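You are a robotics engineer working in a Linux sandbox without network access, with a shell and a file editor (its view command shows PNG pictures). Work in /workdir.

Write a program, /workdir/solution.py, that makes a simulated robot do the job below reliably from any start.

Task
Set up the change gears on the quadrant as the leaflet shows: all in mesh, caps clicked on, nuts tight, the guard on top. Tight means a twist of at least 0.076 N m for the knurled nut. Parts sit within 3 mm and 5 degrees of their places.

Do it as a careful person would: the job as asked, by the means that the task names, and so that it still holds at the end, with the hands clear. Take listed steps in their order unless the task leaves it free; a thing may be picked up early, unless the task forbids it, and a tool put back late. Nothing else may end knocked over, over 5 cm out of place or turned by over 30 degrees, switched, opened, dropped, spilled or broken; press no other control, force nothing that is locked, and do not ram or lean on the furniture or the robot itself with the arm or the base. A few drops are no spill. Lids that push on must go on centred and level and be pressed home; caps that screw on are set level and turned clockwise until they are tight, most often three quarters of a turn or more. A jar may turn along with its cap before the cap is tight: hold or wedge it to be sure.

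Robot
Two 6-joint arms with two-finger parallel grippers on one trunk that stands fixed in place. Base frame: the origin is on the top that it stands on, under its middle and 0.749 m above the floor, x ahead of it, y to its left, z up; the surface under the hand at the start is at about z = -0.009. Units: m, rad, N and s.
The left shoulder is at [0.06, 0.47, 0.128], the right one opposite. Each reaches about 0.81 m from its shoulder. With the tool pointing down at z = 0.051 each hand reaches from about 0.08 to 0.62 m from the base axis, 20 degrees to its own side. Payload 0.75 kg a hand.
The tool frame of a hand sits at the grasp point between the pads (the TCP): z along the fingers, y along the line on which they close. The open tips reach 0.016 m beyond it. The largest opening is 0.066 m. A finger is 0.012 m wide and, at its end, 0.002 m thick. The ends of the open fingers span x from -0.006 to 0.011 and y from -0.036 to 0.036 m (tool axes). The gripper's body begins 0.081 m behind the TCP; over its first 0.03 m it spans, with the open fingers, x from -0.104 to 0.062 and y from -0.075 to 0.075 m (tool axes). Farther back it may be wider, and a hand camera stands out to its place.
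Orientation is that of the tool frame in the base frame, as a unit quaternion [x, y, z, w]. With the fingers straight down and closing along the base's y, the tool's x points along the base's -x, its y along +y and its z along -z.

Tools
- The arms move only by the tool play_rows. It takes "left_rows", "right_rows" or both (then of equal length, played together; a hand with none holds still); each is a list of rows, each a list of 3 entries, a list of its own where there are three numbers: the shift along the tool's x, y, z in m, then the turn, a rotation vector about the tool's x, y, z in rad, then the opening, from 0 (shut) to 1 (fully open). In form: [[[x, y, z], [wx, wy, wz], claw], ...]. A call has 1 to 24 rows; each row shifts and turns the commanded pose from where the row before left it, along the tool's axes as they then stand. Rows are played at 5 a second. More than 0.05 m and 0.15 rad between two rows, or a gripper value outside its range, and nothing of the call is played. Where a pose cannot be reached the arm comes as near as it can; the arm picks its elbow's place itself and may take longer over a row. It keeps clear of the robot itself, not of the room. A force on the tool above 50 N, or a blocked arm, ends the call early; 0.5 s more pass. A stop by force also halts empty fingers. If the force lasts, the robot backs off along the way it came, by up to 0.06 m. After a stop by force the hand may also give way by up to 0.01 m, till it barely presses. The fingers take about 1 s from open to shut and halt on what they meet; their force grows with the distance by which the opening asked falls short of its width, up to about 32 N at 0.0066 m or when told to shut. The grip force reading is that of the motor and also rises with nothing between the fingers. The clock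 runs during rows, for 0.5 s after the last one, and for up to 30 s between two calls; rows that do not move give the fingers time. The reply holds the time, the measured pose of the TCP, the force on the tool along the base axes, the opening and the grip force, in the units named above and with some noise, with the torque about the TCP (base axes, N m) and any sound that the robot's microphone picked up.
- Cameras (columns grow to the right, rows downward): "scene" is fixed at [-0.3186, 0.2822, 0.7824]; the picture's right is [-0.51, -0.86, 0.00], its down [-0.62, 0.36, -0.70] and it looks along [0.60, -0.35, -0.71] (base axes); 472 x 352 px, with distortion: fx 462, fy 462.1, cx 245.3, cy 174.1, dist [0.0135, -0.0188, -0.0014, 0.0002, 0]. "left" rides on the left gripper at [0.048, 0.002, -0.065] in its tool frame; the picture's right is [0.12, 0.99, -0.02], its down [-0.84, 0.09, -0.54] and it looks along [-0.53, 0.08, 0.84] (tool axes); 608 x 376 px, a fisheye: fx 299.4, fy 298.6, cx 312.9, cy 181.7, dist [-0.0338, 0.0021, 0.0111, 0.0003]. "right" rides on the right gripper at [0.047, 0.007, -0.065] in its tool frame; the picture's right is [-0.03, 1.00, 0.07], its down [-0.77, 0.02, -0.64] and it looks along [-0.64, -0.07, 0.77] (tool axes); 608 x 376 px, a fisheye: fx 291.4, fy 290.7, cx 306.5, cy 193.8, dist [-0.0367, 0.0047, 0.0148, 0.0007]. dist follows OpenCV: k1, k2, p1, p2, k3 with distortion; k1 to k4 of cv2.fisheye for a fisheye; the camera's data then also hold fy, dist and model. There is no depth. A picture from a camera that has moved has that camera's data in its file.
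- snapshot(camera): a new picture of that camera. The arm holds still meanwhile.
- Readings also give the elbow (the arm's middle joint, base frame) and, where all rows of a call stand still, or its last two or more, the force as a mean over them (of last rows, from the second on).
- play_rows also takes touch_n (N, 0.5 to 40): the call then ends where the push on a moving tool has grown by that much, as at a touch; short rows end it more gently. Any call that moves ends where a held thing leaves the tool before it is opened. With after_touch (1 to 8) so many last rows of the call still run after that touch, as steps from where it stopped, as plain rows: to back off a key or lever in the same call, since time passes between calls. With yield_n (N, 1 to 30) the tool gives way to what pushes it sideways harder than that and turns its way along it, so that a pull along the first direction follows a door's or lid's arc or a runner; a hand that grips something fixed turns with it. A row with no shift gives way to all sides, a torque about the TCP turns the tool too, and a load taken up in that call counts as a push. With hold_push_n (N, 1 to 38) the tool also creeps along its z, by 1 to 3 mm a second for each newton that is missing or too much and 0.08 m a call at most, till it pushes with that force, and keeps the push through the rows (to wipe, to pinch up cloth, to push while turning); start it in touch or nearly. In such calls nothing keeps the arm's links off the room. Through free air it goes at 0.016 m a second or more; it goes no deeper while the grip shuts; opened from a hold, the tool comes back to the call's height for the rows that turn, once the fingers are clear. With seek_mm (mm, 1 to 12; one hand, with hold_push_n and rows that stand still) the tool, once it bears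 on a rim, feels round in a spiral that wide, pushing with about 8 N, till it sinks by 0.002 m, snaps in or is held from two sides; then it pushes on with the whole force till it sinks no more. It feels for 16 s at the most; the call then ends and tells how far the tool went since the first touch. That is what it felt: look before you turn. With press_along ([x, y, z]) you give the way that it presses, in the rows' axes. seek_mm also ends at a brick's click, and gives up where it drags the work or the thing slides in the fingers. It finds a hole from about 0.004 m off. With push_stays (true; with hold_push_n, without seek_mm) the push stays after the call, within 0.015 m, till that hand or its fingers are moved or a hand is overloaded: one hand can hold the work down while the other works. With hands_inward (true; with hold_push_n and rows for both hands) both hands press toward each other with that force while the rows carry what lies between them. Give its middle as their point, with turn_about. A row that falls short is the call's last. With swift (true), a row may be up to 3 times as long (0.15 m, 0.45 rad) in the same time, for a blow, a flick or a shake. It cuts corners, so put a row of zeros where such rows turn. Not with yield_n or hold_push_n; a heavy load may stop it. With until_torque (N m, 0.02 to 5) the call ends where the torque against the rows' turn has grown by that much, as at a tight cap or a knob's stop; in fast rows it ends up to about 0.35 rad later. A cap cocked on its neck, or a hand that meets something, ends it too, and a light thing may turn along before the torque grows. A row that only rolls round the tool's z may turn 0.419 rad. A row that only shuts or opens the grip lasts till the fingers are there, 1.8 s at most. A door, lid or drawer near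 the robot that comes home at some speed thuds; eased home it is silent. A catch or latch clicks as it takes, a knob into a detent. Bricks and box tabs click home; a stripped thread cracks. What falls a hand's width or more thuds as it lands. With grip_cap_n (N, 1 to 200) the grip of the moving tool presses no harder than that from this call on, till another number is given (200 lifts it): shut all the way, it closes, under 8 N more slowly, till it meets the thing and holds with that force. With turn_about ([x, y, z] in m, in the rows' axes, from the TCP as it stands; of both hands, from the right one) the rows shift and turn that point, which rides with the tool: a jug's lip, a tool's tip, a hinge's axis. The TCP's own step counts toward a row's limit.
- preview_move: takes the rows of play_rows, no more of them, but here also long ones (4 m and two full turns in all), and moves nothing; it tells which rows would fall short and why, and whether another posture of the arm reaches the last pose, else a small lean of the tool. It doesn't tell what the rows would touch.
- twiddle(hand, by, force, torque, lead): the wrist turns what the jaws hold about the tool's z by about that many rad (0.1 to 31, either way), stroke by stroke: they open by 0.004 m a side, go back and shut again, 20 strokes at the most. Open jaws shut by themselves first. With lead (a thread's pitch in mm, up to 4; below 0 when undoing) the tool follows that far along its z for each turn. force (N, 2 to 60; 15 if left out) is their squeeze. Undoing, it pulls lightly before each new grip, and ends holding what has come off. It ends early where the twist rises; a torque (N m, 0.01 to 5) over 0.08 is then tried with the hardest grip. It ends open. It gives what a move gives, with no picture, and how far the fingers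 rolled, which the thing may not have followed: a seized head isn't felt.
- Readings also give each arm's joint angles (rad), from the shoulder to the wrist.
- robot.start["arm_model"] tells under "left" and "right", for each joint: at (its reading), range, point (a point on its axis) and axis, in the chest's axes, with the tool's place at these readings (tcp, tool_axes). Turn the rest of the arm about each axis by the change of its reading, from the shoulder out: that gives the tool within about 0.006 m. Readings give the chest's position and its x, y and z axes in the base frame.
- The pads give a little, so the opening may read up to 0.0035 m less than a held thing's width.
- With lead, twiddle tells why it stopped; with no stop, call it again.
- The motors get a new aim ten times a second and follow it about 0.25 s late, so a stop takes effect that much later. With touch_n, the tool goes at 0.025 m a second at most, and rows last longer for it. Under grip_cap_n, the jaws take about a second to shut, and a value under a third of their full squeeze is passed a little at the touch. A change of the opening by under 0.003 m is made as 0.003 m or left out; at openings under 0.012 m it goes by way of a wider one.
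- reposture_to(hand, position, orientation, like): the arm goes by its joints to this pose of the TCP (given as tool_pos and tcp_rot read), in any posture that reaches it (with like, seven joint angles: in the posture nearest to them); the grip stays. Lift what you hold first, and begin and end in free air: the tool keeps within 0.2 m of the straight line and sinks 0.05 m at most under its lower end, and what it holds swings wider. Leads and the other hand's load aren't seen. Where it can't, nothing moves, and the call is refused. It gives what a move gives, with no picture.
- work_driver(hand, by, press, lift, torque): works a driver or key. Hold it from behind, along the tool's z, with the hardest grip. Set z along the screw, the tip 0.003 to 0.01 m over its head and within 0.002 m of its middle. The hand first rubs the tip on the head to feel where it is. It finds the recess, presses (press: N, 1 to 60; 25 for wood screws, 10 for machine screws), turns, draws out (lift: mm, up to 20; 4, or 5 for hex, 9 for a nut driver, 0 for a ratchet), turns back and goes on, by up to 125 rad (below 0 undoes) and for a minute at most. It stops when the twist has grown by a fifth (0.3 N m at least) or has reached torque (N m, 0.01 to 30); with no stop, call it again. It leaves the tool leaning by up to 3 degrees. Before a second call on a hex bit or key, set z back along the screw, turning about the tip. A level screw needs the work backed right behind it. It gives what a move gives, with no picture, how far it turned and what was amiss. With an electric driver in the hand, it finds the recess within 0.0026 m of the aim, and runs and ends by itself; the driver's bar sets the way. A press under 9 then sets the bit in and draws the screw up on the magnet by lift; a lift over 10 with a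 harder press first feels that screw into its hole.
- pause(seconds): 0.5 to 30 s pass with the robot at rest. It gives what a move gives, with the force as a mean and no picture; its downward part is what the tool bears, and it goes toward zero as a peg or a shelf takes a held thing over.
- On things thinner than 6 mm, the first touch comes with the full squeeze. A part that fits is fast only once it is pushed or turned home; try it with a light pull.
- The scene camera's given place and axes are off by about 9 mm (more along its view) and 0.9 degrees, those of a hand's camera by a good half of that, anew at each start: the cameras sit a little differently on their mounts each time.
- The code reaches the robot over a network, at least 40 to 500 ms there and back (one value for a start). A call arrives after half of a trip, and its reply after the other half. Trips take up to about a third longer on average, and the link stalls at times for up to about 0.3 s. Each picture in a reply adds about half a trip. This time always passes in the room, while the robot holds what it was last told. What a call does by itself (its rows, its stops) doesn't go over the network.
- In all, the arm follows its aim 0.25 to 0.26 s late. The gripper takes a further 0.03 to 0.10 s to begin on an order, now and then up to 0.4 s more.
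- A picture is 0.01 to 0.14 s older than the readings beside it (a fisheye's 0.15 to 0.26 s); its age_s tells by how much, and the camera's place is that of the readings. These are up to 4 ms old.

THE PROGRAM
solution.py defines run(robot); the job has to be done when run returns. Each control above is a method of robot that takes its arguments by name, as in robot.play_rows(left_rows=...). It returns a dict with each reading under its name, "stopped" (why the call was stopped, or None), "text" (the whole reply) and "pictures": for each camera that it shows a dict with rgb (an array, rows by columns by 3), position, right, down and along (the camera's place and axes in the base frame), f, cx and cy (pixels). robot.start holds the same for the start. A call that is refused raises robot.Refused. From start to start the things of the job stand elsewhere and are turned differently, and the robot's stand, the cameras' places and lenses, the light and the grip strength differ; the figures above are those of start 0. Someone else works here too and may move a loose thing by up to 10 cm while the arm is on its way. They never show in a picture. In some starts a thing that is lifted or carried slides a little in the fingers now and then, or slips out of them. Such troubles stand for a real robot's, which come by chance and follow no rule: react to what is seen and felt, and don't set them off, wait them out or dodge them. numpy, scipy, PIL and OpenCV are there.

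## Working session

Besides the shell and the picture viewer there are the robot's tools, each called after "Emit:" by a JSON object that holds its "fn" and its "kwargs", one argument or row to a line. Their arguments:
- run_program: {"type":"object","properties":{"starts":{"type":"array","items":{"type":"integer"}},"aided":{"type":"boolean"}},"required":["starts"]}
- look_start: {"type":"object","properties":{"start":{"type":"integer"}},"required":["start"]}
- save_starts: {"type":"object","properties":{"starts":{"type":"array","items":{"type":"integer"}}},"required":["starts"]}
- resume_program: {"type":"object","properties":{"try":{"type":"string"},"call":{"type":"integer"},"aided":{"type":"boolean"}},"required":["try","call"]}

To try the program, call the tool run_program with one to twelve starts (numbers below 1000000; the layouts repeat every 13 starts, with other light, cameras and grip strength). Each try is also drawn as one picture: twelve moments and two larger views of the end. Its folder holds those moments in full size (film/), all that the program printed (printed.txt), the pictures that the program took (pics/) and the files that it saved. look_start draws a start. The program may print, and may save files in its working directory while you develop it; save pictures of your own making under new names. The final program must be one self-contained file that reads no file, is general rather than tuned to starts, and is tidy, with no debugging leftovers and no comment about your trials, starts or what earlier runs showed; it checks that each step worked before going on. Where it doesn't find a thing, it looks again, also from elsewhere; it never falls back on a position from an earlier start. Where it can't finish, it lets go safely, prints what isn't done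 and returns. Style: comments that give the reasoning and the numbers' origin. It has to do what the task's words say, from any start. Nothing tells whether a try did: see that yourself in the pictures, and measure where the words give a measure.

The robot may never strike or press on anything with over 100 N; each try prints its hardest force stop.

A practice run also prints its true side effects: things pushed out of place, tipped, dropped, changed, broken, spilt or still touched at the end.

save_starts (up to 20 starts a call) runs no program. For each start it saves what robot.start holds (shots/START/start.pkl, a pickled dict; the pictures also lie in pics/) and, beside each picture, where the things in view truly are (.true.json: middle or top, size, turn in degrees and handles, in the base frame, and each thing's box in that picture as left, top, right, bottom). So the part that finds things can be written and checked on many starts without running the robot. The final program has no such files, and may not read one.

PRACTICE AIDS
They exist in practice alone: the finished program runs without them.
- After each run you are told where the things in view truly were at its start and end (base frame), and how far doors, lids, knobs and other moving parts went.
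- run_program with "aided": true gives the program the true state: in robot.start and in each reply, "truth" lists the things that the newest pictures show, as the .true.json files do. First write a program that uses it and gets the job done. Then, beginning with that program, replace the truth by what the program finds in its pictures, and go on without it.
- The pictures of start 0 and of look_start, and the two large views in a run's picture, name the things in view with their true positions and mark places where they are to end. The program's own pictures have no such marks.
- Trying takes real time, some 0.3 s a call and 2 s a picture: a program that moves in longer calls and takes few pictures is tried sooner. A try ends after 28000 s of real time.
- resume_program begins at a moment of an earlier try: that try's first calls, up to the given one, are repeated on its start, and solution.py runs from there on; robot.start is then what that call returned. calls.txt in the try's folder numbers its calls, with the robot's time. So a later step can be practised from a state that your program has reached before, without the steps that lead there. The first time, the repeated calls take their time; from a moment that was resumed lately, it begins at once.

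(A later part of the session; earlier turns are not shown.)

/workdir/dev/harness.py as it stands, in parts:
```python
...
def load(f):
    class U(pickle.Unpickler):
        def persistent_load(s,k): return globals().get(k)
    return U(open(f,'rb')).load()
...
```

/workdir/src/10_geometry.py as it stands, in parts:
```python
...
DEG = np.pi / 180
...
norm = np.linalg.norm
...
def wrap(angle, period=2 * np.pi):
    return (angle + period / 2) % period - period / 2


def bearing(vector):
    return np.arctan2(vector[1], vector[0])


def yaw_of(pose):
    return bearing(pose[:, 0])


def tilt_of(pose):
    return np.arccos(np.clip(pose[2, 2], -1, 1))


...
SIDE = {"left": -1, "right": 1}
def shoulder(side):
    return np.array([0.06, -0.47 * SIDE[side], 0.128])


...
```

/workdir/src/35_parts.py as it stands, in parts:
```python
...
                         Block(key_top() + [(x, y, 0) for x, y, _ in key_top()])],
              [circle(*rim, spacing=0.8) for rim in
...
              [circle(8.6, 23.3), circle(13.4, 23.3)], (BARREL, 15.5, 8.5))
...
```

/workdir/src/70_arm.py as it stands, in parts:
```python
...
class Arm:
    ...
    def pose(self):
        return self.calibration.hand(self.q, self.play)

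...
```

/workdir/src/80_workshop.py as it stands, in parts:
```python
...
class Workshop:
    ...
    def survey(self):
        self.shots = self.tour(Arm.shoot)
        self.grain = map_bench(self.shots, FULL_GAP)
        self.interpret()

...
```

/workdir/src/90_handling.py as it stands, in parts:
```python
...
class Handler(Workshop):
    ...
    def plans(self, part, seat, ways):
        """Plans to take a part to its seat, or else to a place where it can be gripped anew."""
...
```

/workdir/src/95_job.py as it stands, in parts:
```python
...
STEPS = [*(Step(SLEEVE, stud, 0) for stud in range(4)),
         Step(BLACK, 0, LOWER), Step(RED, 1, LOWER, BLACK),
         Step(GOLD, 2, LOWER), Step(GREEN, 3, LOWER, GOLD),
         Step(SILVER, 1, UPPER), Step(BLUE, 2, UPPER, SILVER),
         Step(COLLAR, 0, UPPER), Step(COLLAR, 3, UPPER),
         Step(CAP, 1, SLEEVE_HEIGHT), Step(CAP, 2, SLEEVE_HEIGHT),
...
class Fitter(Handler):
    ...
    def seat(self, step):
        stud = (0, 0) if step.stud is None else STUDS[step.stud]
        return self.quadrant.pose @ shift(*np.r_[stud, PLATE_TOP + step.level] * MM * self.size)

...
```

```bash
cd /workdir && cat src/35_parts.py src/60_finding.py; cat dev/harness.py d.py
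```

```text
# ------------------------------------------------------------------------------------------------
# The parts, in mm as measured in close pictures. A set may be some percent larger or smaller as a
# whole; that factor is taken from the quadrant. A part's origin is the middle of its underside,
# and its x axis runs through its key or keyway.
# ------------------------------------------------------------------------------------------------

MODULE = 1.5                            # a wheel's diameter is (teeth + 2) times this
WHEEL_HEIGHT = 10
BORE, KEYWAY_WIDTH, KEYWAY_REACH = 14.4, 5.2, 9.45
BARREL, FLANGE_HEIGHT, SLEEVE_HEIGHT = 13.9, 4, 24
KEY_WIDTH, KEY_REACH, KEY_TOP = 4, 9, 21


class Kind(Shape):
    """The shape of a loose part. face holds the edges of its top that show from afar. hold is
    the diameter by which it is gripped, at what height, and how far below that the tips reach."""

    def __init__(self, name, solids, edges, face, hold, teeth=0):
        super().__init__(solids, edges)
        self.name, self.face, self.teeth = name, face, teeth
        self.width, self.waist, self.bite = np.array(hold) * MM
        rings = [solid for solid in solids if isinstance(solid, Ring)]
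        self.height = max(ring.levels[1] for ring in rings)
        self.radius = max(self.width / 2, *(ring.outer for ring in rings))


def keyway():
    side = KEYWAY_WIDTH / 2
    mouth = np.sqrt(BORE ** 2 / 4 - side ** 2)
    corners = [(mouth, -side), (KEYWAY_REACH, -side), (KEYWAY_REACH, side), (mouth, side)]
    return path([(x, y, WHEEL_HEIGHT) for x, y in corners], False, 0.5, 0.3)


def keyed_bore():
    gap = np.arcsin(KEYWAY_WIDTH / BORE)
    return [keyway()] + [circle(BORE, z, span=(gap, 2 * np.pi - gap), spacing=spacing)
                         for z, spacing in ((9.6, 0.7), (0.3, 1.5))]


def toothing(teeth):
    """The outline of a wheel's teeth; one of them is in line with the keyway."""
    pitch = teeth * MODULE / 2
    flank = [(-1.9, 1.35), (0, 0.95), (1.5, 0.3)]    # beyond the pitch circle, half the thickness
    tooth = [(pitch + out, sense * half, WHEEL_HEIGHT) for sense in (-1, 1)
             for out, half in flank[::-sense]]
    return path(np.vstack([apply(turn(z=2 * np.pi * k / teeth), tooth) for k in range(teeth)]),
                spacing=1.4)


def wheel(colour, teeth):
    pitch = teeth * MODULE
    return Kind(f"{colour} wheel", [Ring(BORE, pitch, 0, WHEEL_HEIGHT, outlined=False)],
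                [*keyed_bore(), toothing(teeth)],
                [circle(BORE, WHEEL_HEIGHT), circle(pitch - 0.5, WHEEL_HEIGHT)],
                (pitch + 2 * MODULE, 6.3, 3.7), teeth)


def rounded_rectangle(width, length, radius, z):
    corners = np.array([(1, 1), (-1, 1), (-1, -1), (1, -1)]) * [width / 2 - radius,
                                                                length / 2 - radius]
    edges = []
    for k in range(4):
        out = turn(z=k * np.pi / 2)[:2, 0] * radius
        edges += [circle(2 * radius, z, *corners[k], (k * np.pi / 2, (k + 1) * np.pi / 2), 3),
                  path([(*(corners[i] + out), z) for i in (k - 1, k)], False, 3)]
    return np.vstack(edges)


def key_top():
    corners = [(BARREL / 2, -1), (KEY_REACH, -1), (KEY_REACH, 1), (BARREL / 2, 1)]
    return [(x, y * KEY_WIDTH / 2, KEY_TOP) for x, y in corners]


def key_edges():
    uprights = [path([(x, y, FLANGE_HEIGHT), (x, y, z)], False) for x, y, z in key_top()[1:3]]
    return np.vstack([path(key_top(), False, 0.5, 0.3), *uprights])


BLACK, RED, GOLD = wheel("black", 24), wheel("red", 30), wheel("gold", 18)
GREEN, SILVER, BLUE = wheel("green", 38), wheel("silver", 20), wheel("blue", 36)
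COLLAR = Kind("collar", [Ring(BORE, 24, 0, 9.6)],
              [*keyed_bore(), circle(23.1, 10), circle(24, 9.4, spacing=2), circle(23.8, 0.4)],
              [circle(BORE, 10), circle(24, 10)], (24, 6.3, 3.7))
SLEEVE = Kind("sleeve", [Ring(8.8, BARREL, 0, 23.5), Ring(8.8, 21, 0, 3.2),
                         Block(key_top() + [(x, y, 0) for x, y, _ in key_top()])],
              [circle(*rim, spacing=0.8) for rim in
               [(8.4, 23.3), (9.7, 24), (12.7, 24), (BARREL, 23.3), (20.9, 3.1)]],
              [circle(8.6, 23.3), circle(13.4, 23.3)], (BARREL, 15.5, 8.5))
CAP = Kind("cap", [Ring(0, 19, 0, 9.5), Ring(0, 16.2, 9.5, 11)],
           [circle(16.2, 11), circle(19, 9.4), circle(19, 0.3)], [circle(19.1, 10)], (19, 6.5, 3.7))
NUT = Kind("nut", [Ring(7.5, 26, 11, 20.1), Ring(7.5, 18, 0, 11)],
           [circle(6.8, 19.8), circle(8, 20.8), circle(24.9, 20.7), circle(26, 11.2)],
           [circle(6.8, 20.3), circle(25.3, 20.3)], (26, 16, 9))

POST_Y, POST_TOP, PIN_TOP = 110, 64, 77
SHEET = rounded_rectangle(72, 242, 12, 2)
GUARD = Kind("guard", [Ring(0, 26, 17, 26.2), Ring(0, 23, 26.2, 28), Ring(0, 10, 3, 17)],
             [circle(26, 26.2), circle(26, 17), SHEET], [circle(26, 26.5)], (26, 21.5, 9))

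STOCK = {SLEEVE: 4, BLACK: 1, RED: 1, GOLD: 1, GREEN: 1, SILVER: 1, BLUE: 1, COLLAR: 2, CAP: 2,
         NUT: 2, GUARD: 1}

# The quadrant: its y axis runs along it, from the leadscrew's end to the spindle's, which is on
# the left as one reads its lettering. The studs zigzag by 24 degrees, half a millimetre farther
# apart than the wheels' pitch circles need.
PLATE_WIDTH, PLATE_LENGTH, PLATE_TOP = 104, 256, 14
STUDS = [(-8.5, 62.0), (8.1, 24.75), (-9.1, -14.0), (8.1, -52.65)]
STUD_TOPS = [45, 46, 46, 45]
RIM = rounded_rectangle(PLATE_WIDTH, PLATE_LENGTH, 14, 12.6)
QUADRANT = Shape(
    [Block(list(itertools.product((-50, 50), (-122, 122), (0, 12.6))))]
    + [Ring(0, 13.8, PLATE_TOP, POST_TOP, 0, y) for y in (POST_Y, -POST_Y)]
    + [Ring(0, 8, PLATE_TOP, top, *stud, outlined=False) for stud, top in zip(STUDS, STUD_TOPS)],
    [RIM] + [circle(13.8, PLATE_TOP, 0, y) for y in (POST_Y, -POST_Y)])


# ------------------------------------------------------------------------------------------------
# Finding things. Colours change with the light and the metal parts mirror the room, so things are
# known by their edges.
# ------------------------------------------------------------------------------------------------

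SEEN = 0.22     # parts fit with a clarity of 0.29 to 0.8; print and bare wood with up to 0.17


def freedom(aside=5 * MM, up=0.0, tilt=0.0, yaw=0.0, size=0.0):
    """How far a fit may be expected to change a pose, and the size."""
    return np.array([aside, aside, up, tilt, tilt, yaw, size]) + 1e-7


def fit(thing, shots, spread, reaches=(4, 2, 1.5), others=()):
    """Moves a thing till its edges lie on those in the shots; gives how clearly they do."""
    start, size = thing.pose, thing.size
    for reach in reaches:
        views = [Edges(shot, thing, [shot.hand, *others], reach) for shot in shots]
        for tolerance in (reach / 2, reach / 3, reach / 3):
            # Neighbouring edge points share their errors, so they tell ten times less than it seems.
            matrix = np.diag((spread / 10) ** -2)
            vector = matrix @ np.r_[step_between(start, thing.pose), thing.size - size]
            for edges in views:
                levers = edges.points() - thing.pose[:3, 3]
                sums = edges.sums(np.dstack([motion_of(levers), levers / thing.size]), tolerance)
                matrix, vector = matrix + sums[0], vector + sums[1]
            step = -np.linalg.solve(matrix, vector)
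            thing.pose, thing.size = nudged(thing.pose, step[:6]), thing.size + step[6]
    agreement = np.concatenate([edges.agreement() for edges in views] + [np.zeros(10)])
    return agreement.mean()


def shifts(reach, axes=np.eye(3)[:2], step=0.5 * MM):
    """A grid of shifts along some axes."""
    row = np.arange(-reach, reach + step / 2, step)
    return np.array(list(itertools.product(row, repeat=len(axes)))) @ axes


def seek(thing, shots, steps, turns=(0.0,), others=()):
    """Moves a thing by that of the steps, and turns it about its axis by that of the turns, with
    which its edges show best."""
    start, scores = thing.pose, np.zeros((len(turns), len(steps)))
    for row, angle in zip(scores, turns):
        thing.pose, count = start @ turn(z=angle), 10
        for shot in shots:
            points, normals = thing.outline(shot, [shot.hand, *others])
            if len(points):
                pixels = shot.project(points)[:, None] + steps @ shot.flow(points).transpose(0, 2, 1)
                row += np.einsum("nkd,nd->k", sample(shot.edges, pixels), doubled(normals))
                count += len(points)
        row /= count
    best_turn, best_step = np.unravel_index(scores.argmax(), scores.shape)
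    thing.pose = shift(*steps[best_step]) @ start @ turn(z=turns[best_turn])
    return scores.max()


def yaw_freedom(kind):
    """Only teeth and the guard's sheet tell a fit how a part is turned."""
    return 0.05 * bool(kind.teeth or kind is GUARD)


def tooth_turns(kind):
    """Turns that cover one pitch of a wheel's teeth."""
    return np.arange(-3, 3) / 6 * 2 * np.pi / kind.teeth if kind.teeth else [0.0]


class EdgeMap:
    """The edges that many shots agree on at one height over the bench, on the cells of the map."""

    def __init__(self, shots, z, smoothing, area=MAP_AREA):
        self.low, high = to_cells(area)
        total = np.zeros((*(high - self.low), 2), np.float32)
        weights = np.full(total.shape[:2], 0.1, np.float32)
        for shot in shots:
            if abs(shot.eye[:2] - np.clip(shot.eye[:2], *area)).max() > 1.3 * (shot.eye[2] - z):
                continue
            low, pixels, weight = ground_grid(shot, z, area)
            weight *= sample(shot.clear, pixels, cv2.INTER_NEAREST)
            edges = edge_field(sample(shot.rgb, pixels), smoothing / CELL, 3)
            (i, j), (rows, columns) = low - self.low, weight.shape
            total[i:i + rows, j:j + columns] += edges * weight[..., None]
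            weights[i:i + rows, j:j + columns] += weight
        self.image = total / weights[..., None]

    def scan(self, edges, size, yaw=0.0, coarse=1):
        """How well edges fit at each place (every coarse-th cell), up to 1."""
        image = cv2.resize(self.image, None, fx=1 / coarse, fy=1 / coarse,
                           interpolation=cv2.INTER_AREA)
        cells = to_cells(apply(turn(z=yaw), edges[:, :3])[:, :2] * size / coarse)
        normals = apply(turn(z=yaw + np.pi / 2), edges[:, 3:])[:, 1::-1]
        half = abs(cells).max()
        stencil = np.zeros((2 * half + 1, 2 * half + 1, 2), np.float32)
        np.add.at(stencil, tuple(cells.T + half), doubled(normals) / len(edges))
        return blur(sum(cv2.filter2D(image[..., k], -1, stencil[..., k],
                                     borderType=cv2.BORDER_CONSTANT) for k in (0, 1)), 0.6)

    def peaks(self, scores, count, coarse=1):
        """The places of the best scores, 16 mm apart at least, each with its score."""
        for _ in range(count):
            _, best, _, spot = cv2.minMaxLoc(scores)
            cv2.circle(scores, spot, 20 // coarse, 0, -1)
            yield best, (self.low + (np.array(spot[::-1]) + 0.5) * coarse - 0.5) * CELL


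def facing(thing, shots, count):
    """The nearest shots that show a thing's top, from no flatter than 56 degrees off upright."""
    top = thing.point([0, 0, thing.shape.height])
    shown = [shot for shot in shots if sample(shot.clear, shot.project(top)[None, None]).all()
             and shot.eye[2] - top[2] > np.cos(56 * DEG) * norm(shot.eye - top)]
    return sorted(shown, key=lambda shot: norm(shot.eye - top))[:count]


ROUND = np.arange(360) * DEG


def spun(thing, spots):
    """Where spots of a thing come to lie for each degree that it turns about its axis."""
    flat = np.exp(1j * ROUND)[:, None] * (spots[:, 0] + 1j * spots[:, 1])
    return thing.point(np.dstack([flat.real, flat.imag, np.broadcast_to(spots[:, 2], flat.shape)]))


def contrast_round(thing, shots, edges, inside, others, measure):
    """For each degree that a thing turns, the mean measure of the contrast across some edges of
    it, from their side that faces the points inside to the other. The contrast is a logarithm
    each for red, green, blue and the brightest of these."""
    points, ahead, inside = (spun(thing, spots) for spots in
                             (edges[:, :3], edges[:, :3] + 1e-5 * edges[:, 3:], inside))
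    total, weights = np.zeros(360), np.full(360, 1e-3)
    for shot in shots:
        pixels = shot.project(points)
        across = (shot.project(ahead) - pixels)[..., ::-1] * [-1, 1]
        across *= np.sign(((pixels - shot.project(inside)) * across).sum(2, keepdims=True))
        across *= 1.2 / (norm(across, axis=2, keepdims=True) + 1e-12)
        light = np.log(np.float32(np.dstack([shot.rgb, shot.rgb.max(2)])) + 20)
        contrast = sample(light, pixels + across) - sample(light, pixels - across)
        weight = shot.in_lens(pixels, 2) * (0.1 / norm(shot.eye - thing.pose[:3, 3])) ** 2
        for other in {shot.hand, *others} - {thing}:
            weight *= ~other.hides(shot.eye, points.reshape(-1, 3)).reshape(weight.shape)
        total += (weight * measure(contrast)).sum(1)
        weights += weight.sum(1)
    return total / (weights + 0.2 * weights.max())


def keyway_signs(part, shots, others):
    """A keyway shows by its three walls and by the break in the edge of the bore."""
    def strength(edges):
        return contrast_round(part, shots, edges, edges[:, :3] * [0, 0, 1], others,
                              lambda contrast: np.tanh(norm(contrast[..., :3], axis=2) / 0.5))

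    signs = strength(keyway()) - 0.5 * strength(circle(BORE, WHEEL_HEIGHT, span=(-0.2, 0.2)))
    if part.shape is BLACK:
        # Black on black hardly shows, but the wheel's white number lies a quarter turn on.
        signs += strength(np.vstack([circle(diameter, WHEEL_HEIGHT, span=(-112 * DEG, -68 * DEG))
                                     for diameter in range(19, 31)]))
    return signs


def key_signs(sleeve, shots, others):
    """A sleeve's key is black: darker than what is round it."""
    edges = key_edges()
    core = edges[:, :3] * [0, 0, 1] + [(KEY_REACH - 1.2) * MM, 0, 0]
    barrel = Thing(Shape([Ring(0, BARREL + 0.3, 0, SLEEVE_HEIGHT)], [edges]), sleeve.pose, sleeve.size)
    return contrast_round(sleeve, shots, edges, core, [barrel, *others],
                          lambda contrast: np.tanh(contrast[..., 3] / 0.3))


def sheet_signs(guard, shots, others):
    """The guard's sheet is clear, but it tints what lies under it yellow."""
    return contrast_round(guard, shots, SHEET, SHEET[:, :3] * [0, 0, 1], others,
                          lambda contrast: np.tanh((contrast[..., 2] - contrast[..., 1]) / 0.05))


def find_turn(part, shots, others=(), doubt=np.inf):
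    """Turns a part's model till its key, keyway or sheet is where the shots show it; doubt is how
    far off it may be. Gives by how much that direction stands out from all others."""
    if part.shape in (CAP, NUT):
        return np.inf
    signs = {SLEEVE: key_signs, GUARD: sheet_signs}.get(part.shape, keyway_signs)(part, shots, others)
    signs -= 0.1 * np.minimum(1, (wrap(ROUND) / doubt) ** 2)
    if part.shape is GUARD:
        signs[90:270] = signs.min()     # its two ends are alike
    signs = gaussian_filter1d(signs, 0.7 if part.shape is GUARD else 2, mode="wrap")
    best = signs.argmax()
    pitch = 2 * np.pi / (part.shape.teeth or 360)
    part.pose = part.pose @ turn(z=round(ROUND[best] / pitch) * pitch)
    return signs[best] - np.roll(signs, -best)[30:-30].max()


def find_quadrant(shots):
    edges = EdgeMap(shots, RIM[0, 2], 1.3 * MM)
    (_, place), yaw, size = max(
        ((next(edges.peaks(edges.scan(RIM, size, yaw, 4), 1, 4)), yaw, size)
         for yaw in np.arange(-60, 61, 3) * DEG for size in (0.95, 1.0, 1.05)),
        key=lambda found: found[0][0])
    quadrant = Thing(QUADRANT, shift(*place) @ turn(z=yaw), size)
    near = sorted(shots, key=lambda shot: norm(shot.eye[:2] - place))[:16]
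    if fit(quadrant, near, freedom(yaw=0.1, size=0.03), (10, 6, 3, 2, 1.5)) < 0.5:
        raise Trouble("the quadrant isn't to be seen")
    return quadrant


def find_leaflet(shots):
    """Points all over the leaflet, which leans on a stand behind the work. The shots show only
    its lower part, so a plane is fitted to features that pairs of them share there."""
    ahead = np.array([0.6, 0.0, 0.05])
    shots = [shot for shot in shots if shot.eye[0] > 0.2 and shot.in_lens(shot.project(ahead))]
    features = [(shot, *cv2.SIFT_create(800).detectAndCompute(shot.rgb, shot.clear)) for shot in shots]
    points = []
    for (one, spots, looks), (other, other_spots, other_looks) in itertools.combinations(features, 2):
        for best, second in cv2.BFMatcher().knnMatch(looks, other_looks, k=2):
            if best.distance < 0.7 * second.distance:
                ray = one.rays(np.array(spots[best.queryIdx].pt))
                other_ray = other.rays(np.array(other_spots[best.trainIdx].pt))
                across = np.cross(ray, other_ray)
                if norm(across) > 0.2:
                    depth, _, gap = np.linalg.solve(np.c_[ray, other_ray, across], other.eye - one.eye)
                    points += [one.eye + depth * ray] * int(abs(gap) < 1.5 * MM)
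    points = np.array([p for p in points if 0.45 < p[0] < 0.8 and p[2] > 0.03])
    for tolerance in (0.03, 0.01, 0.003):
        if len(points) < 50:
            raise Trouble("the leaflet isn't to be seen")
        terms = np.c_[points[:, 1:], np.ones(len(points))]
        plane = np.linalg.lstsq(terms, points[:, 0], rcond=None)[0]
        points = points[abs(terms @ plane - points[:, 0]) < tolerance]
    right, left = np.percentile(points[:, 1], (1, 99)) + [-0.04, 0.04]
    return np.array([(plane @ (y, z, 1), y, z) for y in np.linspace(right, left, 20)
                     for z in np.arange(0, 0.32, 0.02)])


def overlap(one, other):
    return norm(one.pose[:2, 3] - other.pose[:2, 3]) < 0.8 * (one.shape.radius + other.shape.radius)


def find_parts(shots, stock, size, odds, area=MAP_AREA, level=0.0):
    """The parts of a stock that stand upright at a level within an area. Each kind's top face
    proposes places, its whole shape is fitted there, and the best fits count. odds tells, from 0
    to 1, whether a part can stand there."""
    edge_maps, found = {}, []
    for kind, count in stock.items():
        z = kind.face[0][0, 2]
        if z not in edge_maps:
            # At the wheels' height the teeth are blurred away.
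            smoothing = 1.3 * MM if z == WHEEL_HEIGHT * MM else 0.7 * MM
            edge_maps[z] = EdgeMap(shots, level + z * size, smoothing, area)
        scores = np.min([edge_maps[z].scan(edges, size) for edges in kind.face], 0)
        for score, place in edge_maps[z].peaks(scores, count + 14):
            part = Thing(kind, shift(*place, level), size)
            near = facing(part, shots, 5)
            if score > 0.15 and near and odds(part):
                seek(part, near, shifts((3 if kind.teeth else 1) * MM), tooth_turns(kind))
                if kind is GUARD:
                    part.pose = shift(*place, level)
                    find_turn(part, near)
                clarity = fit(part, near, freedom(yaw=yaw_freedom(kind)), (1.5, 1.5))
                found.append((clarity * odds(part), part))
    parts = []
    for clarity, part in sorted(found, key=lambda pair: -pair[0]):
        if (clarity > SEEN and sum(other.shape is part.shape for other in parts) < stock[part.shape]
                and not any(overlap(part, other) for other in parts)):
            find_turn(part, facing(part, shots, 6))
            parts.append(part)
            part.clarity = clarity #DEV
    return parts


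# ======================= development harness (not part of the final program) =======================
import pickle, time, os, sys, glob, traceback
np.set_printoptions(suppress=True,linewidth=200,precision=2)
class Proxy:
    def __init__(s,robot,n0=0): s.r=robot; s.n=n0; s.start=robot.start; s.Refused=robot.Refused; s.log=[]; s.t=robot.start['time_s']; s.truth=robot.start.get('truth')
    def __getattr__(s,name):
        f=getattr(s.r,name)
        def call(**kw):
            s.n+=1
            r=f(**kw); s.t=r.get('time_s',s.t); s.truth=r.get('truth')
            extra=[l for l in r['text'].split('\n') if not l.startswith(('left_','right_','chest','time','left joints','right joints','stops so far','every row','picture'))]
            if extra and name!='snapshot': say(' !',name,' / '.join(extra)[:90 if name=='preview_move' else 400])
            s.log.append((s.n,name,kw,{k:v for k,v in r.items() if k not in('pictures','text')}))
            return r
        return call
def say(*a):
    with open('trace.txt','a') as f: print(PX.n,*[round(x,2) if isinstance(x,(float,np.floating)) else x for x in a],file=f)
def _names(): return {id(v):k for k,v in globals().items() if isinstance(v,Shape) or (isinstance(v,type) and v.__module__==Shape.__module__)}
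def dump(obj,f,light=False):
    N=_names()
    class P(pickle.Pickler):
        def persistent_id(s,o): return 'PX' if o is PX else N.get(id(o))
        def reducer_override(s,o):
            if isinstance(o,Picture): return object.__new__,(type(o),),{k:v for k,v in o.__dict__.items() if k not in (('edges','rgb','clear') if light else ('edges',))}
            return NotImplemented
    with open(f,'wb') as h: P(h).dump(obj)
def load(f):
    class U(pickle.Unpickler):
        def persistent_load(s,k): return globals().get(k)
    return U(open(f,'rb')).load()
def checkpoint(w,tag=''): dump(w,'ck%d.pkl'%PX.n); say('CHECKPOINT',tag,'t=%.0f'%PX.t)
REC=[]
def record(shot,tag,*things):
    shot=copy.copy(shot); [shot.__dict__.pop(k,0) for k in ('edges','rgb','clear')]
    REC.append((PX.n,shot.n,tag,shot,[Thing(t.shape,t.pose.copy(),t.size) for t in things]))
_shoot=Arm.shoot
def _sh(self):
    x=_shoot(self); x.n=PX.n; x.truth=PX.truth; return x
Arm.shoot=_sh
def run(robot):
    global PX
    PX=Proxy(robot,RESUME[1] if RESUME else 0); t=time.time()
    try:
        w=load(glob.glob('/workdir/runs/%s*/ck%d.pkl'%RESUME)[0]) if RESUME else None
        main(PX,w)
    except Exception:
        say(traceback.format_exc()[-700:]); print(traceback.format_exc()[-200:])
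        if globals().get("W"): checkpoint(W,"crash")
    finally:
        pickle.dump(PX.log,open('log.pkl','wb')); dump(REC,'rec.pkl',True); print('calls',PX.n,'real %.0f cpu %.0f mem %d'%(time.time()-t,time.process_time(),__import__('resource').getrusage(0).ru_maxrss/1000))
# development helper: loads the program's sections and the recorded pictures
import sys,time,glob; sys.path.insert(0,'/workdir')
from u import *
for _f in sorted(glob.glob('/workdir/src/[0-9]*.py')): exec(compile(open(_f).read(),_f,'exec'))
np.set_printoptions(suppress=True,linewidth=200,precision=2)
def shots7(s,n=7):
    L=logs(n,s); cal={k:Calibration(k,L[0]['r']) for k in SIDE}; S=[]
    for e in L:
        if e['kind']=='snap' and e['cam']!='scene':
            k=e['hand']; x=Shot(e['r']['pictures'][k],cal[k],read_joints(k,e['last']),e['last'][k+'_finger_gap'],np.zeros(12)); x.tag=e['tag']; x.e={a:b for a,b in e.items() if a!='r'}; S.append(x)
    return cal,S,L
def g8(im,k=127): return np.uint8(np.clip(128+im*k,0,255))
def M(s):
    c,S,G=pickle.load(open(f"/workdir/dev/m{s}.pkl","rb")); return c,[x for x in S if x.clear is not None],G
def ortho(x,c,z,w,h,res,yaw=0):
    v,u=np.mgrid[:h,:w]; P=apply(shift(c[0],c[1],z)@turn(z=yaw),np.stack([-(v-(h-1)/2)*res,-(u-(w-1)/2)*res,0*u],-1))
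    px=x.project(P); return sample(x.rgb,px,cv2.INTER_CUBIC),sample(x.clear,px,cv2.INTER_NEAREST)
def lookat(x,p,half,n=220,things=(),others=()):
    # upright pinhole crop aimed at p
    d=p-x.eye; D=norm(d); d/=D; r=np.cross(d,[0,0,1.]); r/=norm(r); dn=np.cross(d,r)
    v,u=(np.mgrid[:n,:n]-(n-1)/2)*2*half/n
    im=sample(x.rgb,x.project(p+u[...,None]*r+v[...,None]*dn),cv2.INTER_CUBIC)
    for t in things:
        for P in t.outline(x,[x.hand,*others])[0]:
            e=P-x.eye; e=e*D/(e@d); cv2.circle(im,tuple(int(round((a*n/2/half+(n-1)/2)*16)) for a in (e@r,e@dn)),6,(0,255,255),-1,cv2.LINE_AA,4)
    return im
KN={'red change wheel':RED,'keyed sleeve':SLEEVE,'spacing collar':COLLAR,'knurled nut':NUT,'black change wheel':BLACK,'gold change wheel':GOLD,'green change wheel':GREEN,'silver change wheel':SILVER,'blue change wheel':BLUE,'retaining cap':CAP,'gear guard':GUARD}
def rzmap(items,R,Z,step=0.1):
    # mean edge contrast over circles (r,z) about given axes; and flank contrast
    rs=np.arange(0,R,step); zs=np.arange(*Z,step); A=np.zeros((2,len(zs),len(rs))); N=np.zeros((2,len(zs),len(rs)))+1e-3
    for T,x in items:
        f=np.float32(x.rgb); gx=cv2.Scharr(f,-1,1,0)/32; gy=cv2.Scharr(f,-1,0,1)/32
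        def ev(P,t):
            px=x.project(T.point(P*MM)); d=x.project(T.point(P*MM+t*1e-5))-px; d/=norm(d,axis=-1,keepdims=True)+1e-12
            g=norm(sample(gx,px,cv2.INTER_CUBIC)*d[...,1:]-sample(gy,px,cv2.INTER_CUBIC)*d[...,:1],axis=2)/1.7; m=sample(x.clear,px,0); return g/(g+20)*m,m
        r,z=np.meshgrid(rs,zs)
        for a in np.arange(0,6.28,0.26):
            g,m=ev(np.dstack([r*np.cos(a),r*np.sin(a),z]),np.array([-np.sin(a),np.cos(a),0])); A[0]+=g; N[0]+=m
        e=T.local(x.eye)/MM
        if norm(e[:2])>0.6*(e[2]-Z[1]):
          for sg in (1,-1):
            a=bearing(e)+sg*np.arccos(r/norm(e[:2])); g,m=ev(np.dstack([r*np.cos(a),r*np.sin(a),z]),np.array([0,0,1.])); A[1]+=g; N[1]+=m
    A/=N; out=[]
    for a in A:
        im=cv2.applyColorMap(np.uint8(255*(a-a.min())/(a.max()-a.min()+1e-9))[::-1],cv2.COLORMAP_TURBO)[...,::-1]; out.append(im)
    a=A[0]; pk=(a==cv2.dilate(a,np.ones((9,9))))&(a>a.min()+0.45*(a.max()-a.min()))
    return np.hstack(out),sorted([(round(2*rs[j],1),round(zs[i],1),round(a[i,j],2)) for i,j in zip(*np.nonzero(pk))],key=lambda t:-t[2])[:5]
exec(open('/workdir/dev/harness.py').read()); PX=None
def series(n,side,aim):
    A=forward(side,aim); R=[]
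    for k,name,kw,r in log(n):
        if name=='play_rows' and side+'_rows' in kw:
            for p,w,g in kw[side+'_rows']: A=A@shift(*p)@turn(*w)
            q=read_joints(side,r); J=jacobian(lambda x:forward(side,x),q)
            R.append((k,r['time_s'],inverse(side,A),q,-J.T@np.r_[r[side+'_wrist_force'],r[side+'_torque']]))
            if r['stopped']: A=forward(side,q)
    return [np.array(x) for x in zip(*R)]
def recs(n,start=''):
    d=glob.glob('/workdir/runs/%03d_start%s'%(n,start if start!='' else '*'))[0]; R=load(d+'/rec.pkl')
    k=[int(l.split()[0]) for l in open(d+'/calls.txt') if 'snapshot' in l]; F=sorted([f for f in glob.glob(d+'/pics/*.png') if '/000_' not in f],key=lambda f:int(f.split('/')[-1].split('_')[0]))
    own=[e[0] for e in pickle.load(open(d+'/log.pkl','rb')) if e[1]=='snapshot']; P=dict(zip(own[::-1],F[::-1]))
    for r in R:
        if r[1] in P and not hasattr(r[3],'rgb'): r[3].rgb=np.ascontiguousarray(cv2.imread(P[r[1]])[...,::-1]); r[3].clear=np.ones((376,608),np.uint8)
    return R
def show(R,half=.03,n=250,cols=7,name='a',dots=True):
    save(name,grid([label(lookat(x,T[0].point([0,0,getattr(T[0].shape,'height',0)/3]),half or T[0].shape.radius+.012,n,T if dots else (),T),'%d %s'%(k,tag)) for _,k,tag,x,T in R],min(cols,len(R))))
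def track(n,s,side,a,b,ck=None):
    # aims and joints of one arm between two calls, from the checkpoint before a
    d='/workdir/runs/%03d_start%d/'%(n,s)
    if ck: w=load(ck); c=int(ck.split('ck')[-1][:-4])
    else: c=max(k for k in (int(f.split('ck')[-1][:-4]) for f in glob.glob(d+'ck*.pkl')) if k<a); w=load(d+'ck%d.pkl'%c)
    arm=[x for x in w.arms if x.side==side][0]; A=forward(side,arm.aim); R=[]
    for k,name,kw,r in logs(n,s):
        if name=='play_rows' and side+'_rows' in kw and c<k<=b:
            for p,v,g in kw[side+'_rows']: A=A@shift(*p)@turn(*v)
            q=read_joints(side,r)
            if k>=a: R.append((k,inverse(side,A),q,np.array(r[side+'_wrist_force']),len(kw[side+'_rows'])))
            if r['stopped']: A=forward(side,q)
    return w,arm,R
def tru(x,t,r=.02):
    c=[u for u in (x.truth or []) if KN.get(u['name']) is t.shape and norm(np.array(u['centre'][:2])-t.pose[:2,3])<r]
    return (c[0]['centre'],[v for k,v in c[0].items() if 'turn' in k or 'yaw' in k][0]) if c else None
```

```bash
cd /workdir && cat > /tmp/a.py <<'E'
exec(open('d.py').read())
for s in (9,12):
    w=load('runs/026_start%d/survey.pkl'%s); w.shots=None
    for p in w.loose:
        r=min(norm(p.pose[:2,3]-shoulder(k)[:2]) for k in SIDE)
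        if r<0.19 or norm(p.pose[:2,3])<0.16: print(s,p.shape.name,p.pose[:2,3].round(3),round(r,3),round(norm(p.pose[:2,3]),3))
    p=min((p for p in w.loose if p.shape is SLEEVE),key=lambda p:norm(p.pose[:2,3]-shoulder('right')[:2]))
    P=list(w.plans(p,w.seat(STEPS[3]),0))
    rad=bearing(p.pose[:2,3]-shoulder('right')[:2])
    print(len(P))
    seen=set()
    for pl in P[:200]:
        H=p.pose@pl.hand; k=(pl.arm.side,round(wrap(yaw_of(H)-rad-np.pi)/DEG),round(180-tilt_of(pl.hand)/DEG))
        if k not in seen and len(seen)<8: print(k,round(pl.cost,1),pl.seat[:3,3]); seen.add(k)
E
python /tmp/a.py; cat src/40_bench.py | sed -n 1,130p
```

```text
9 blue wheel [0.13 0.32] 0.171 0.342
9 nut [ 0.05 -0.12] 0.346 0.135
9 sleeve [ 0.04 -0.34] 0.136 0.338
352
('right', -46, 24) 6.7 [ 0.26 -0.08  0.01]
('right', -56, 24) 24.8 [ 0.26 -0.08  0.01]
('right', 64, 24) 39.0 [ 0.26 -0.08  0.01]
('right', -66, 24) 43.3 [ 0.26 -0.08  0.01]
('right', -46, 12) 49.6 [ 0.26 -0.08  0.01]
('right', 74, 24) 54.7 [ 0.26 -0.08  0.01]
('right', -76, 24) 58.1 [ 0.26 -0.08  0.01]
('right', -56, 12) 63.8 [ 0.26 -0.08  0.01]
12 red wheel [ 0.2  -0.57] 0.175 0.607
12 sleeve [ 0.17 -0.39] 0.136 0.429
384
('right', -50, 24) 16.7 [ 0.26 -0.16  0.01]
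('right', 60, 24) 31.4 [ 0.26 -0.16  0.01]
('right', -60, 24) 33.7 [ 0.26 -0.16  0.01]
('right', 70, 24) 48.8 [ 0.26 -0.16  0.01]
('right', -70, 24) 50.8 [ 0.26 -0.16  0.01]
('right', -50, 12) 56.9 [ 0.26 -0.16  0.01]
('right', 80, 24) 62.0 [ 0.26 -0.16  0.01]
('right', -80, 24) 63.7 [ 0.26 -0.16  0.01]


# ------------------------------------------------------------------------------------------------
# The bench's wood grain as a map. The arms' readings are off by up to a centimetre and some
# degrees, the fits are good for a few tenths of a millimetre; so every picture is placed by the
# grain, in the "bench frame": about the base frame, but with z = 0 on the bench.
# ------------------------------------------------------------------------------------------------

CELL = 0.8 * MM                         # what one pixel covers at the survey's height
MAP_AREA = np.array([(-0.2, -0.8), (0.72, 0.8)])
PATCH = 12                              # half the side of a patch that is matched, in cells


def to_cells(places):
    return np.round(places / CELL).astype(int)


def cells_to_points(cells, z=0.0):
    return np.concatenate([cells * CELL, np.full(cells.shape[:-1] + (1,), z)], -1)


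def ground_grid(picture, z=0.0, area=MAP_AREA):
    """The cells of an area that a picture sees at a slant of up to 56 degrees: the first one's
    index, their pixels at this height, and a weight that falls with the distance."""
    height = picture.eye[2] - z
    low, high = to_cells(np.clip(picture.eye[:2] + [[-1.5 * height], [1.5 * height]], *area))
    # Every third cell is projected; the lens bends too little between them to matter.
    count = (high - low) // 3
    points = cells_to_points(low + 1 + 3 * np.indices(count).transpose(1, 2, 0), z)
    pixels = cv2.resize(np.float32(picture.project(points)), None, fx=3, fy=3)
    distance = cv2.resize(np.float32(norm(points - picture.eye, axis=2)), None, fx=3, fy=3)
    weight = (distance < 1.78 * height) * np.float32(0.2 ** 3 * height) / distance ** 4
    return low, pixels, weight


def hue_of(picture):
    """Two colour ratios for each pixel that don't depend on the exposure."""
    return -np.diff(np.log(blur(picture.rgb, 1.2) + 10), axis=2)


class Grain:
    """A view of the wood's grain from straight above; low is the index of its first cell."""

    def __init__(self, low, image, weight):
        self.low, self.image, self.weight = low, image, weight

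    @classmethod
    def of(cls, picture, wood_hue):
        low, pixels, weight = ground_grid(picture)
        grey = cv2.cvtColor(picture.rgb, cv2.COLOR_RGB2GRAY)
        # Wood is what has the bench's hue, from washed out by glare to deepened by shade.
        hue, strength = hue_of(picture), norm(wood_hue)
        depth = hue @ np.float32(wood_hue / strength ** 2)
        off_hue = abs(hue @ np.float32(wood_hue[::-1] * [1, -1] / strength))
        wood = (depth > 0.45) & (depth < 1.7) & (off_hue < 0.14) & (blur(grey, 1.5) > 50)
        wood = cv2.morphologyEx(np.uint8(wood), cv2.MORPH_CLOSE, np.ones((5, 5))) * picture.clear
        wood = cv2.erode(wood, np.ones((9, 9)), borderValue=0)
        weight *= sample(wood, pixels, cv2.INTER_NEAREST)
        valid = np.float32(weight > 0)
        pixels_per_cell = picture.focal[0] * CELL / picture.eye[2]
        light = np.log(sample(blur(grey, 0.35 * pixels_per_cell), pixels, cv2.INTER_CUBIC) + 30)
        shading = blur(light * valid, 5) / (blur(valid, 5) + 1e-3)
        # The grain is within 5 percent of the shading; stronger edges belong to things.
        return cls(low, np.tanh((blur(light, 0.9) - shading) / 0.06) * valid, weight)

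    @classmethod
    def merged(cls, grains):
        low, high = to_cells(MAP_AREA)
        whole = cls(low, *np.zeros((2, *(high - low)), np.float32))
        for grain in grains:
            region = whole.region(grain.low, grain.image.shape)
            whole.image[region] += grain.image * grain.weight
            whole.weight[region] += grain.weight
        whole.image /= whole.weight + 1e-6
        return whole

    def region(self, low, size):
        return tuple(slice(a, a + n) for a, n in zip(low - self.low, size))

    def around(self, cell, half):
        """The square of the image about a cell, if this view covers that cell."""
        index = cell - self.low
        if min(*index, *(self.image.shape - index - 1)) >= half and self.weight[tuple(index)]:
            return self.image[self.region(cell - half, [2 * half + 1] * 2)]
        return None

    def marks(self, count):
        """The cells of its clearest knots and specks."""
        inside = cv2.erode(np.uint8(self.weight > 0), np.ones((15, 15)))
        found = cv2.goodFeaturesToTrack(self.image, count, 0.002, 9, mask=inside, blockSize=7)
        return [] if found is None else found[:, 0, ::-1].astype(int) + self.low

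    def match(self, marks, other, reach):
        """Where its marks lie in the other view, up to reach cells away. Gives the points in this
        view and in that, and for each pair a matrix that keeps of a miss only what the patch can
        tell: along a streak of the grain it tells little."""
        pairs = []
        for cell in marks:
            patch, field = self.around(cell, PATCH), other.around(cell, PATCH + reach)
            if patch is None or field is None:
                continue
            likeness = cv2.matchTemplate(field + DITHER[:len(field), :len(field)], patch,
                                         cv2.TM_CCOEFF_NORMED)
            _, best, _, (j, i) = cv2.minMaxLoc(likeness)
            if best < 0.65 or not (0 < i < 2 * reach and 0 < j < 2 * reach):
                continue
            _, di, dj, ii, jj, ij = PEAK_FIT @ likeness[i - 1:i + 2, j - 1:j + 2].ravel()
            sharpness, axes = np.linalg.eigh(-np.array([[2 * ii, ij], [ij, 2 * jj]]))
            likeness[max(0, i - 4):i + 5, max(0, j - 4):j + 5] = 0
            if sharpness[0] < 0.004 or likeness.max() > best - 0.07:
                continue
            peak = np.array([i, j]) - reach + axes @ (axes.T @ [di, dj] / sharpness)
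            pairs.append((cell, cell + peak, (axes * np.sqrt(sharpness / (1.05 - best))).T))
        here, there, trust = (np.array([pair[k] for pair in pairs]) for k in range(3))
        return (cells_to_points(here.reshape(-1, 2)), cells_to_points(there.reshape(-1, 2)),
                trust.reshape(-1, 2, 2))


# Faint noise, so that blank parts of a view are like nothing; and the least-squares fit of a
# paraboloid to 3 x 3 values.
DITHER = np.float32(np.random.default_rng(0).normal(0, 0.003, (160, 160)))
PEAK_FIT = np.linalg.pinv([[1, i, j, i * i, j * j, i * j] for i in (-1, 0, 1) for j in (-1, 0, 1)])


def bench_motion(picture, pixels):
    """Where pixels' rays meet the bench (n, 2), and how that moves with a step of the camera."""
    points = picture.on_bench(pixels)
    levers = points - picture.eye
    motion = motion_of(levers)
    return points[:, :2], motion[:, :2] - (levers[:, :2] / levers[:, 2:])[..., None] * motion[:, 2:]
```

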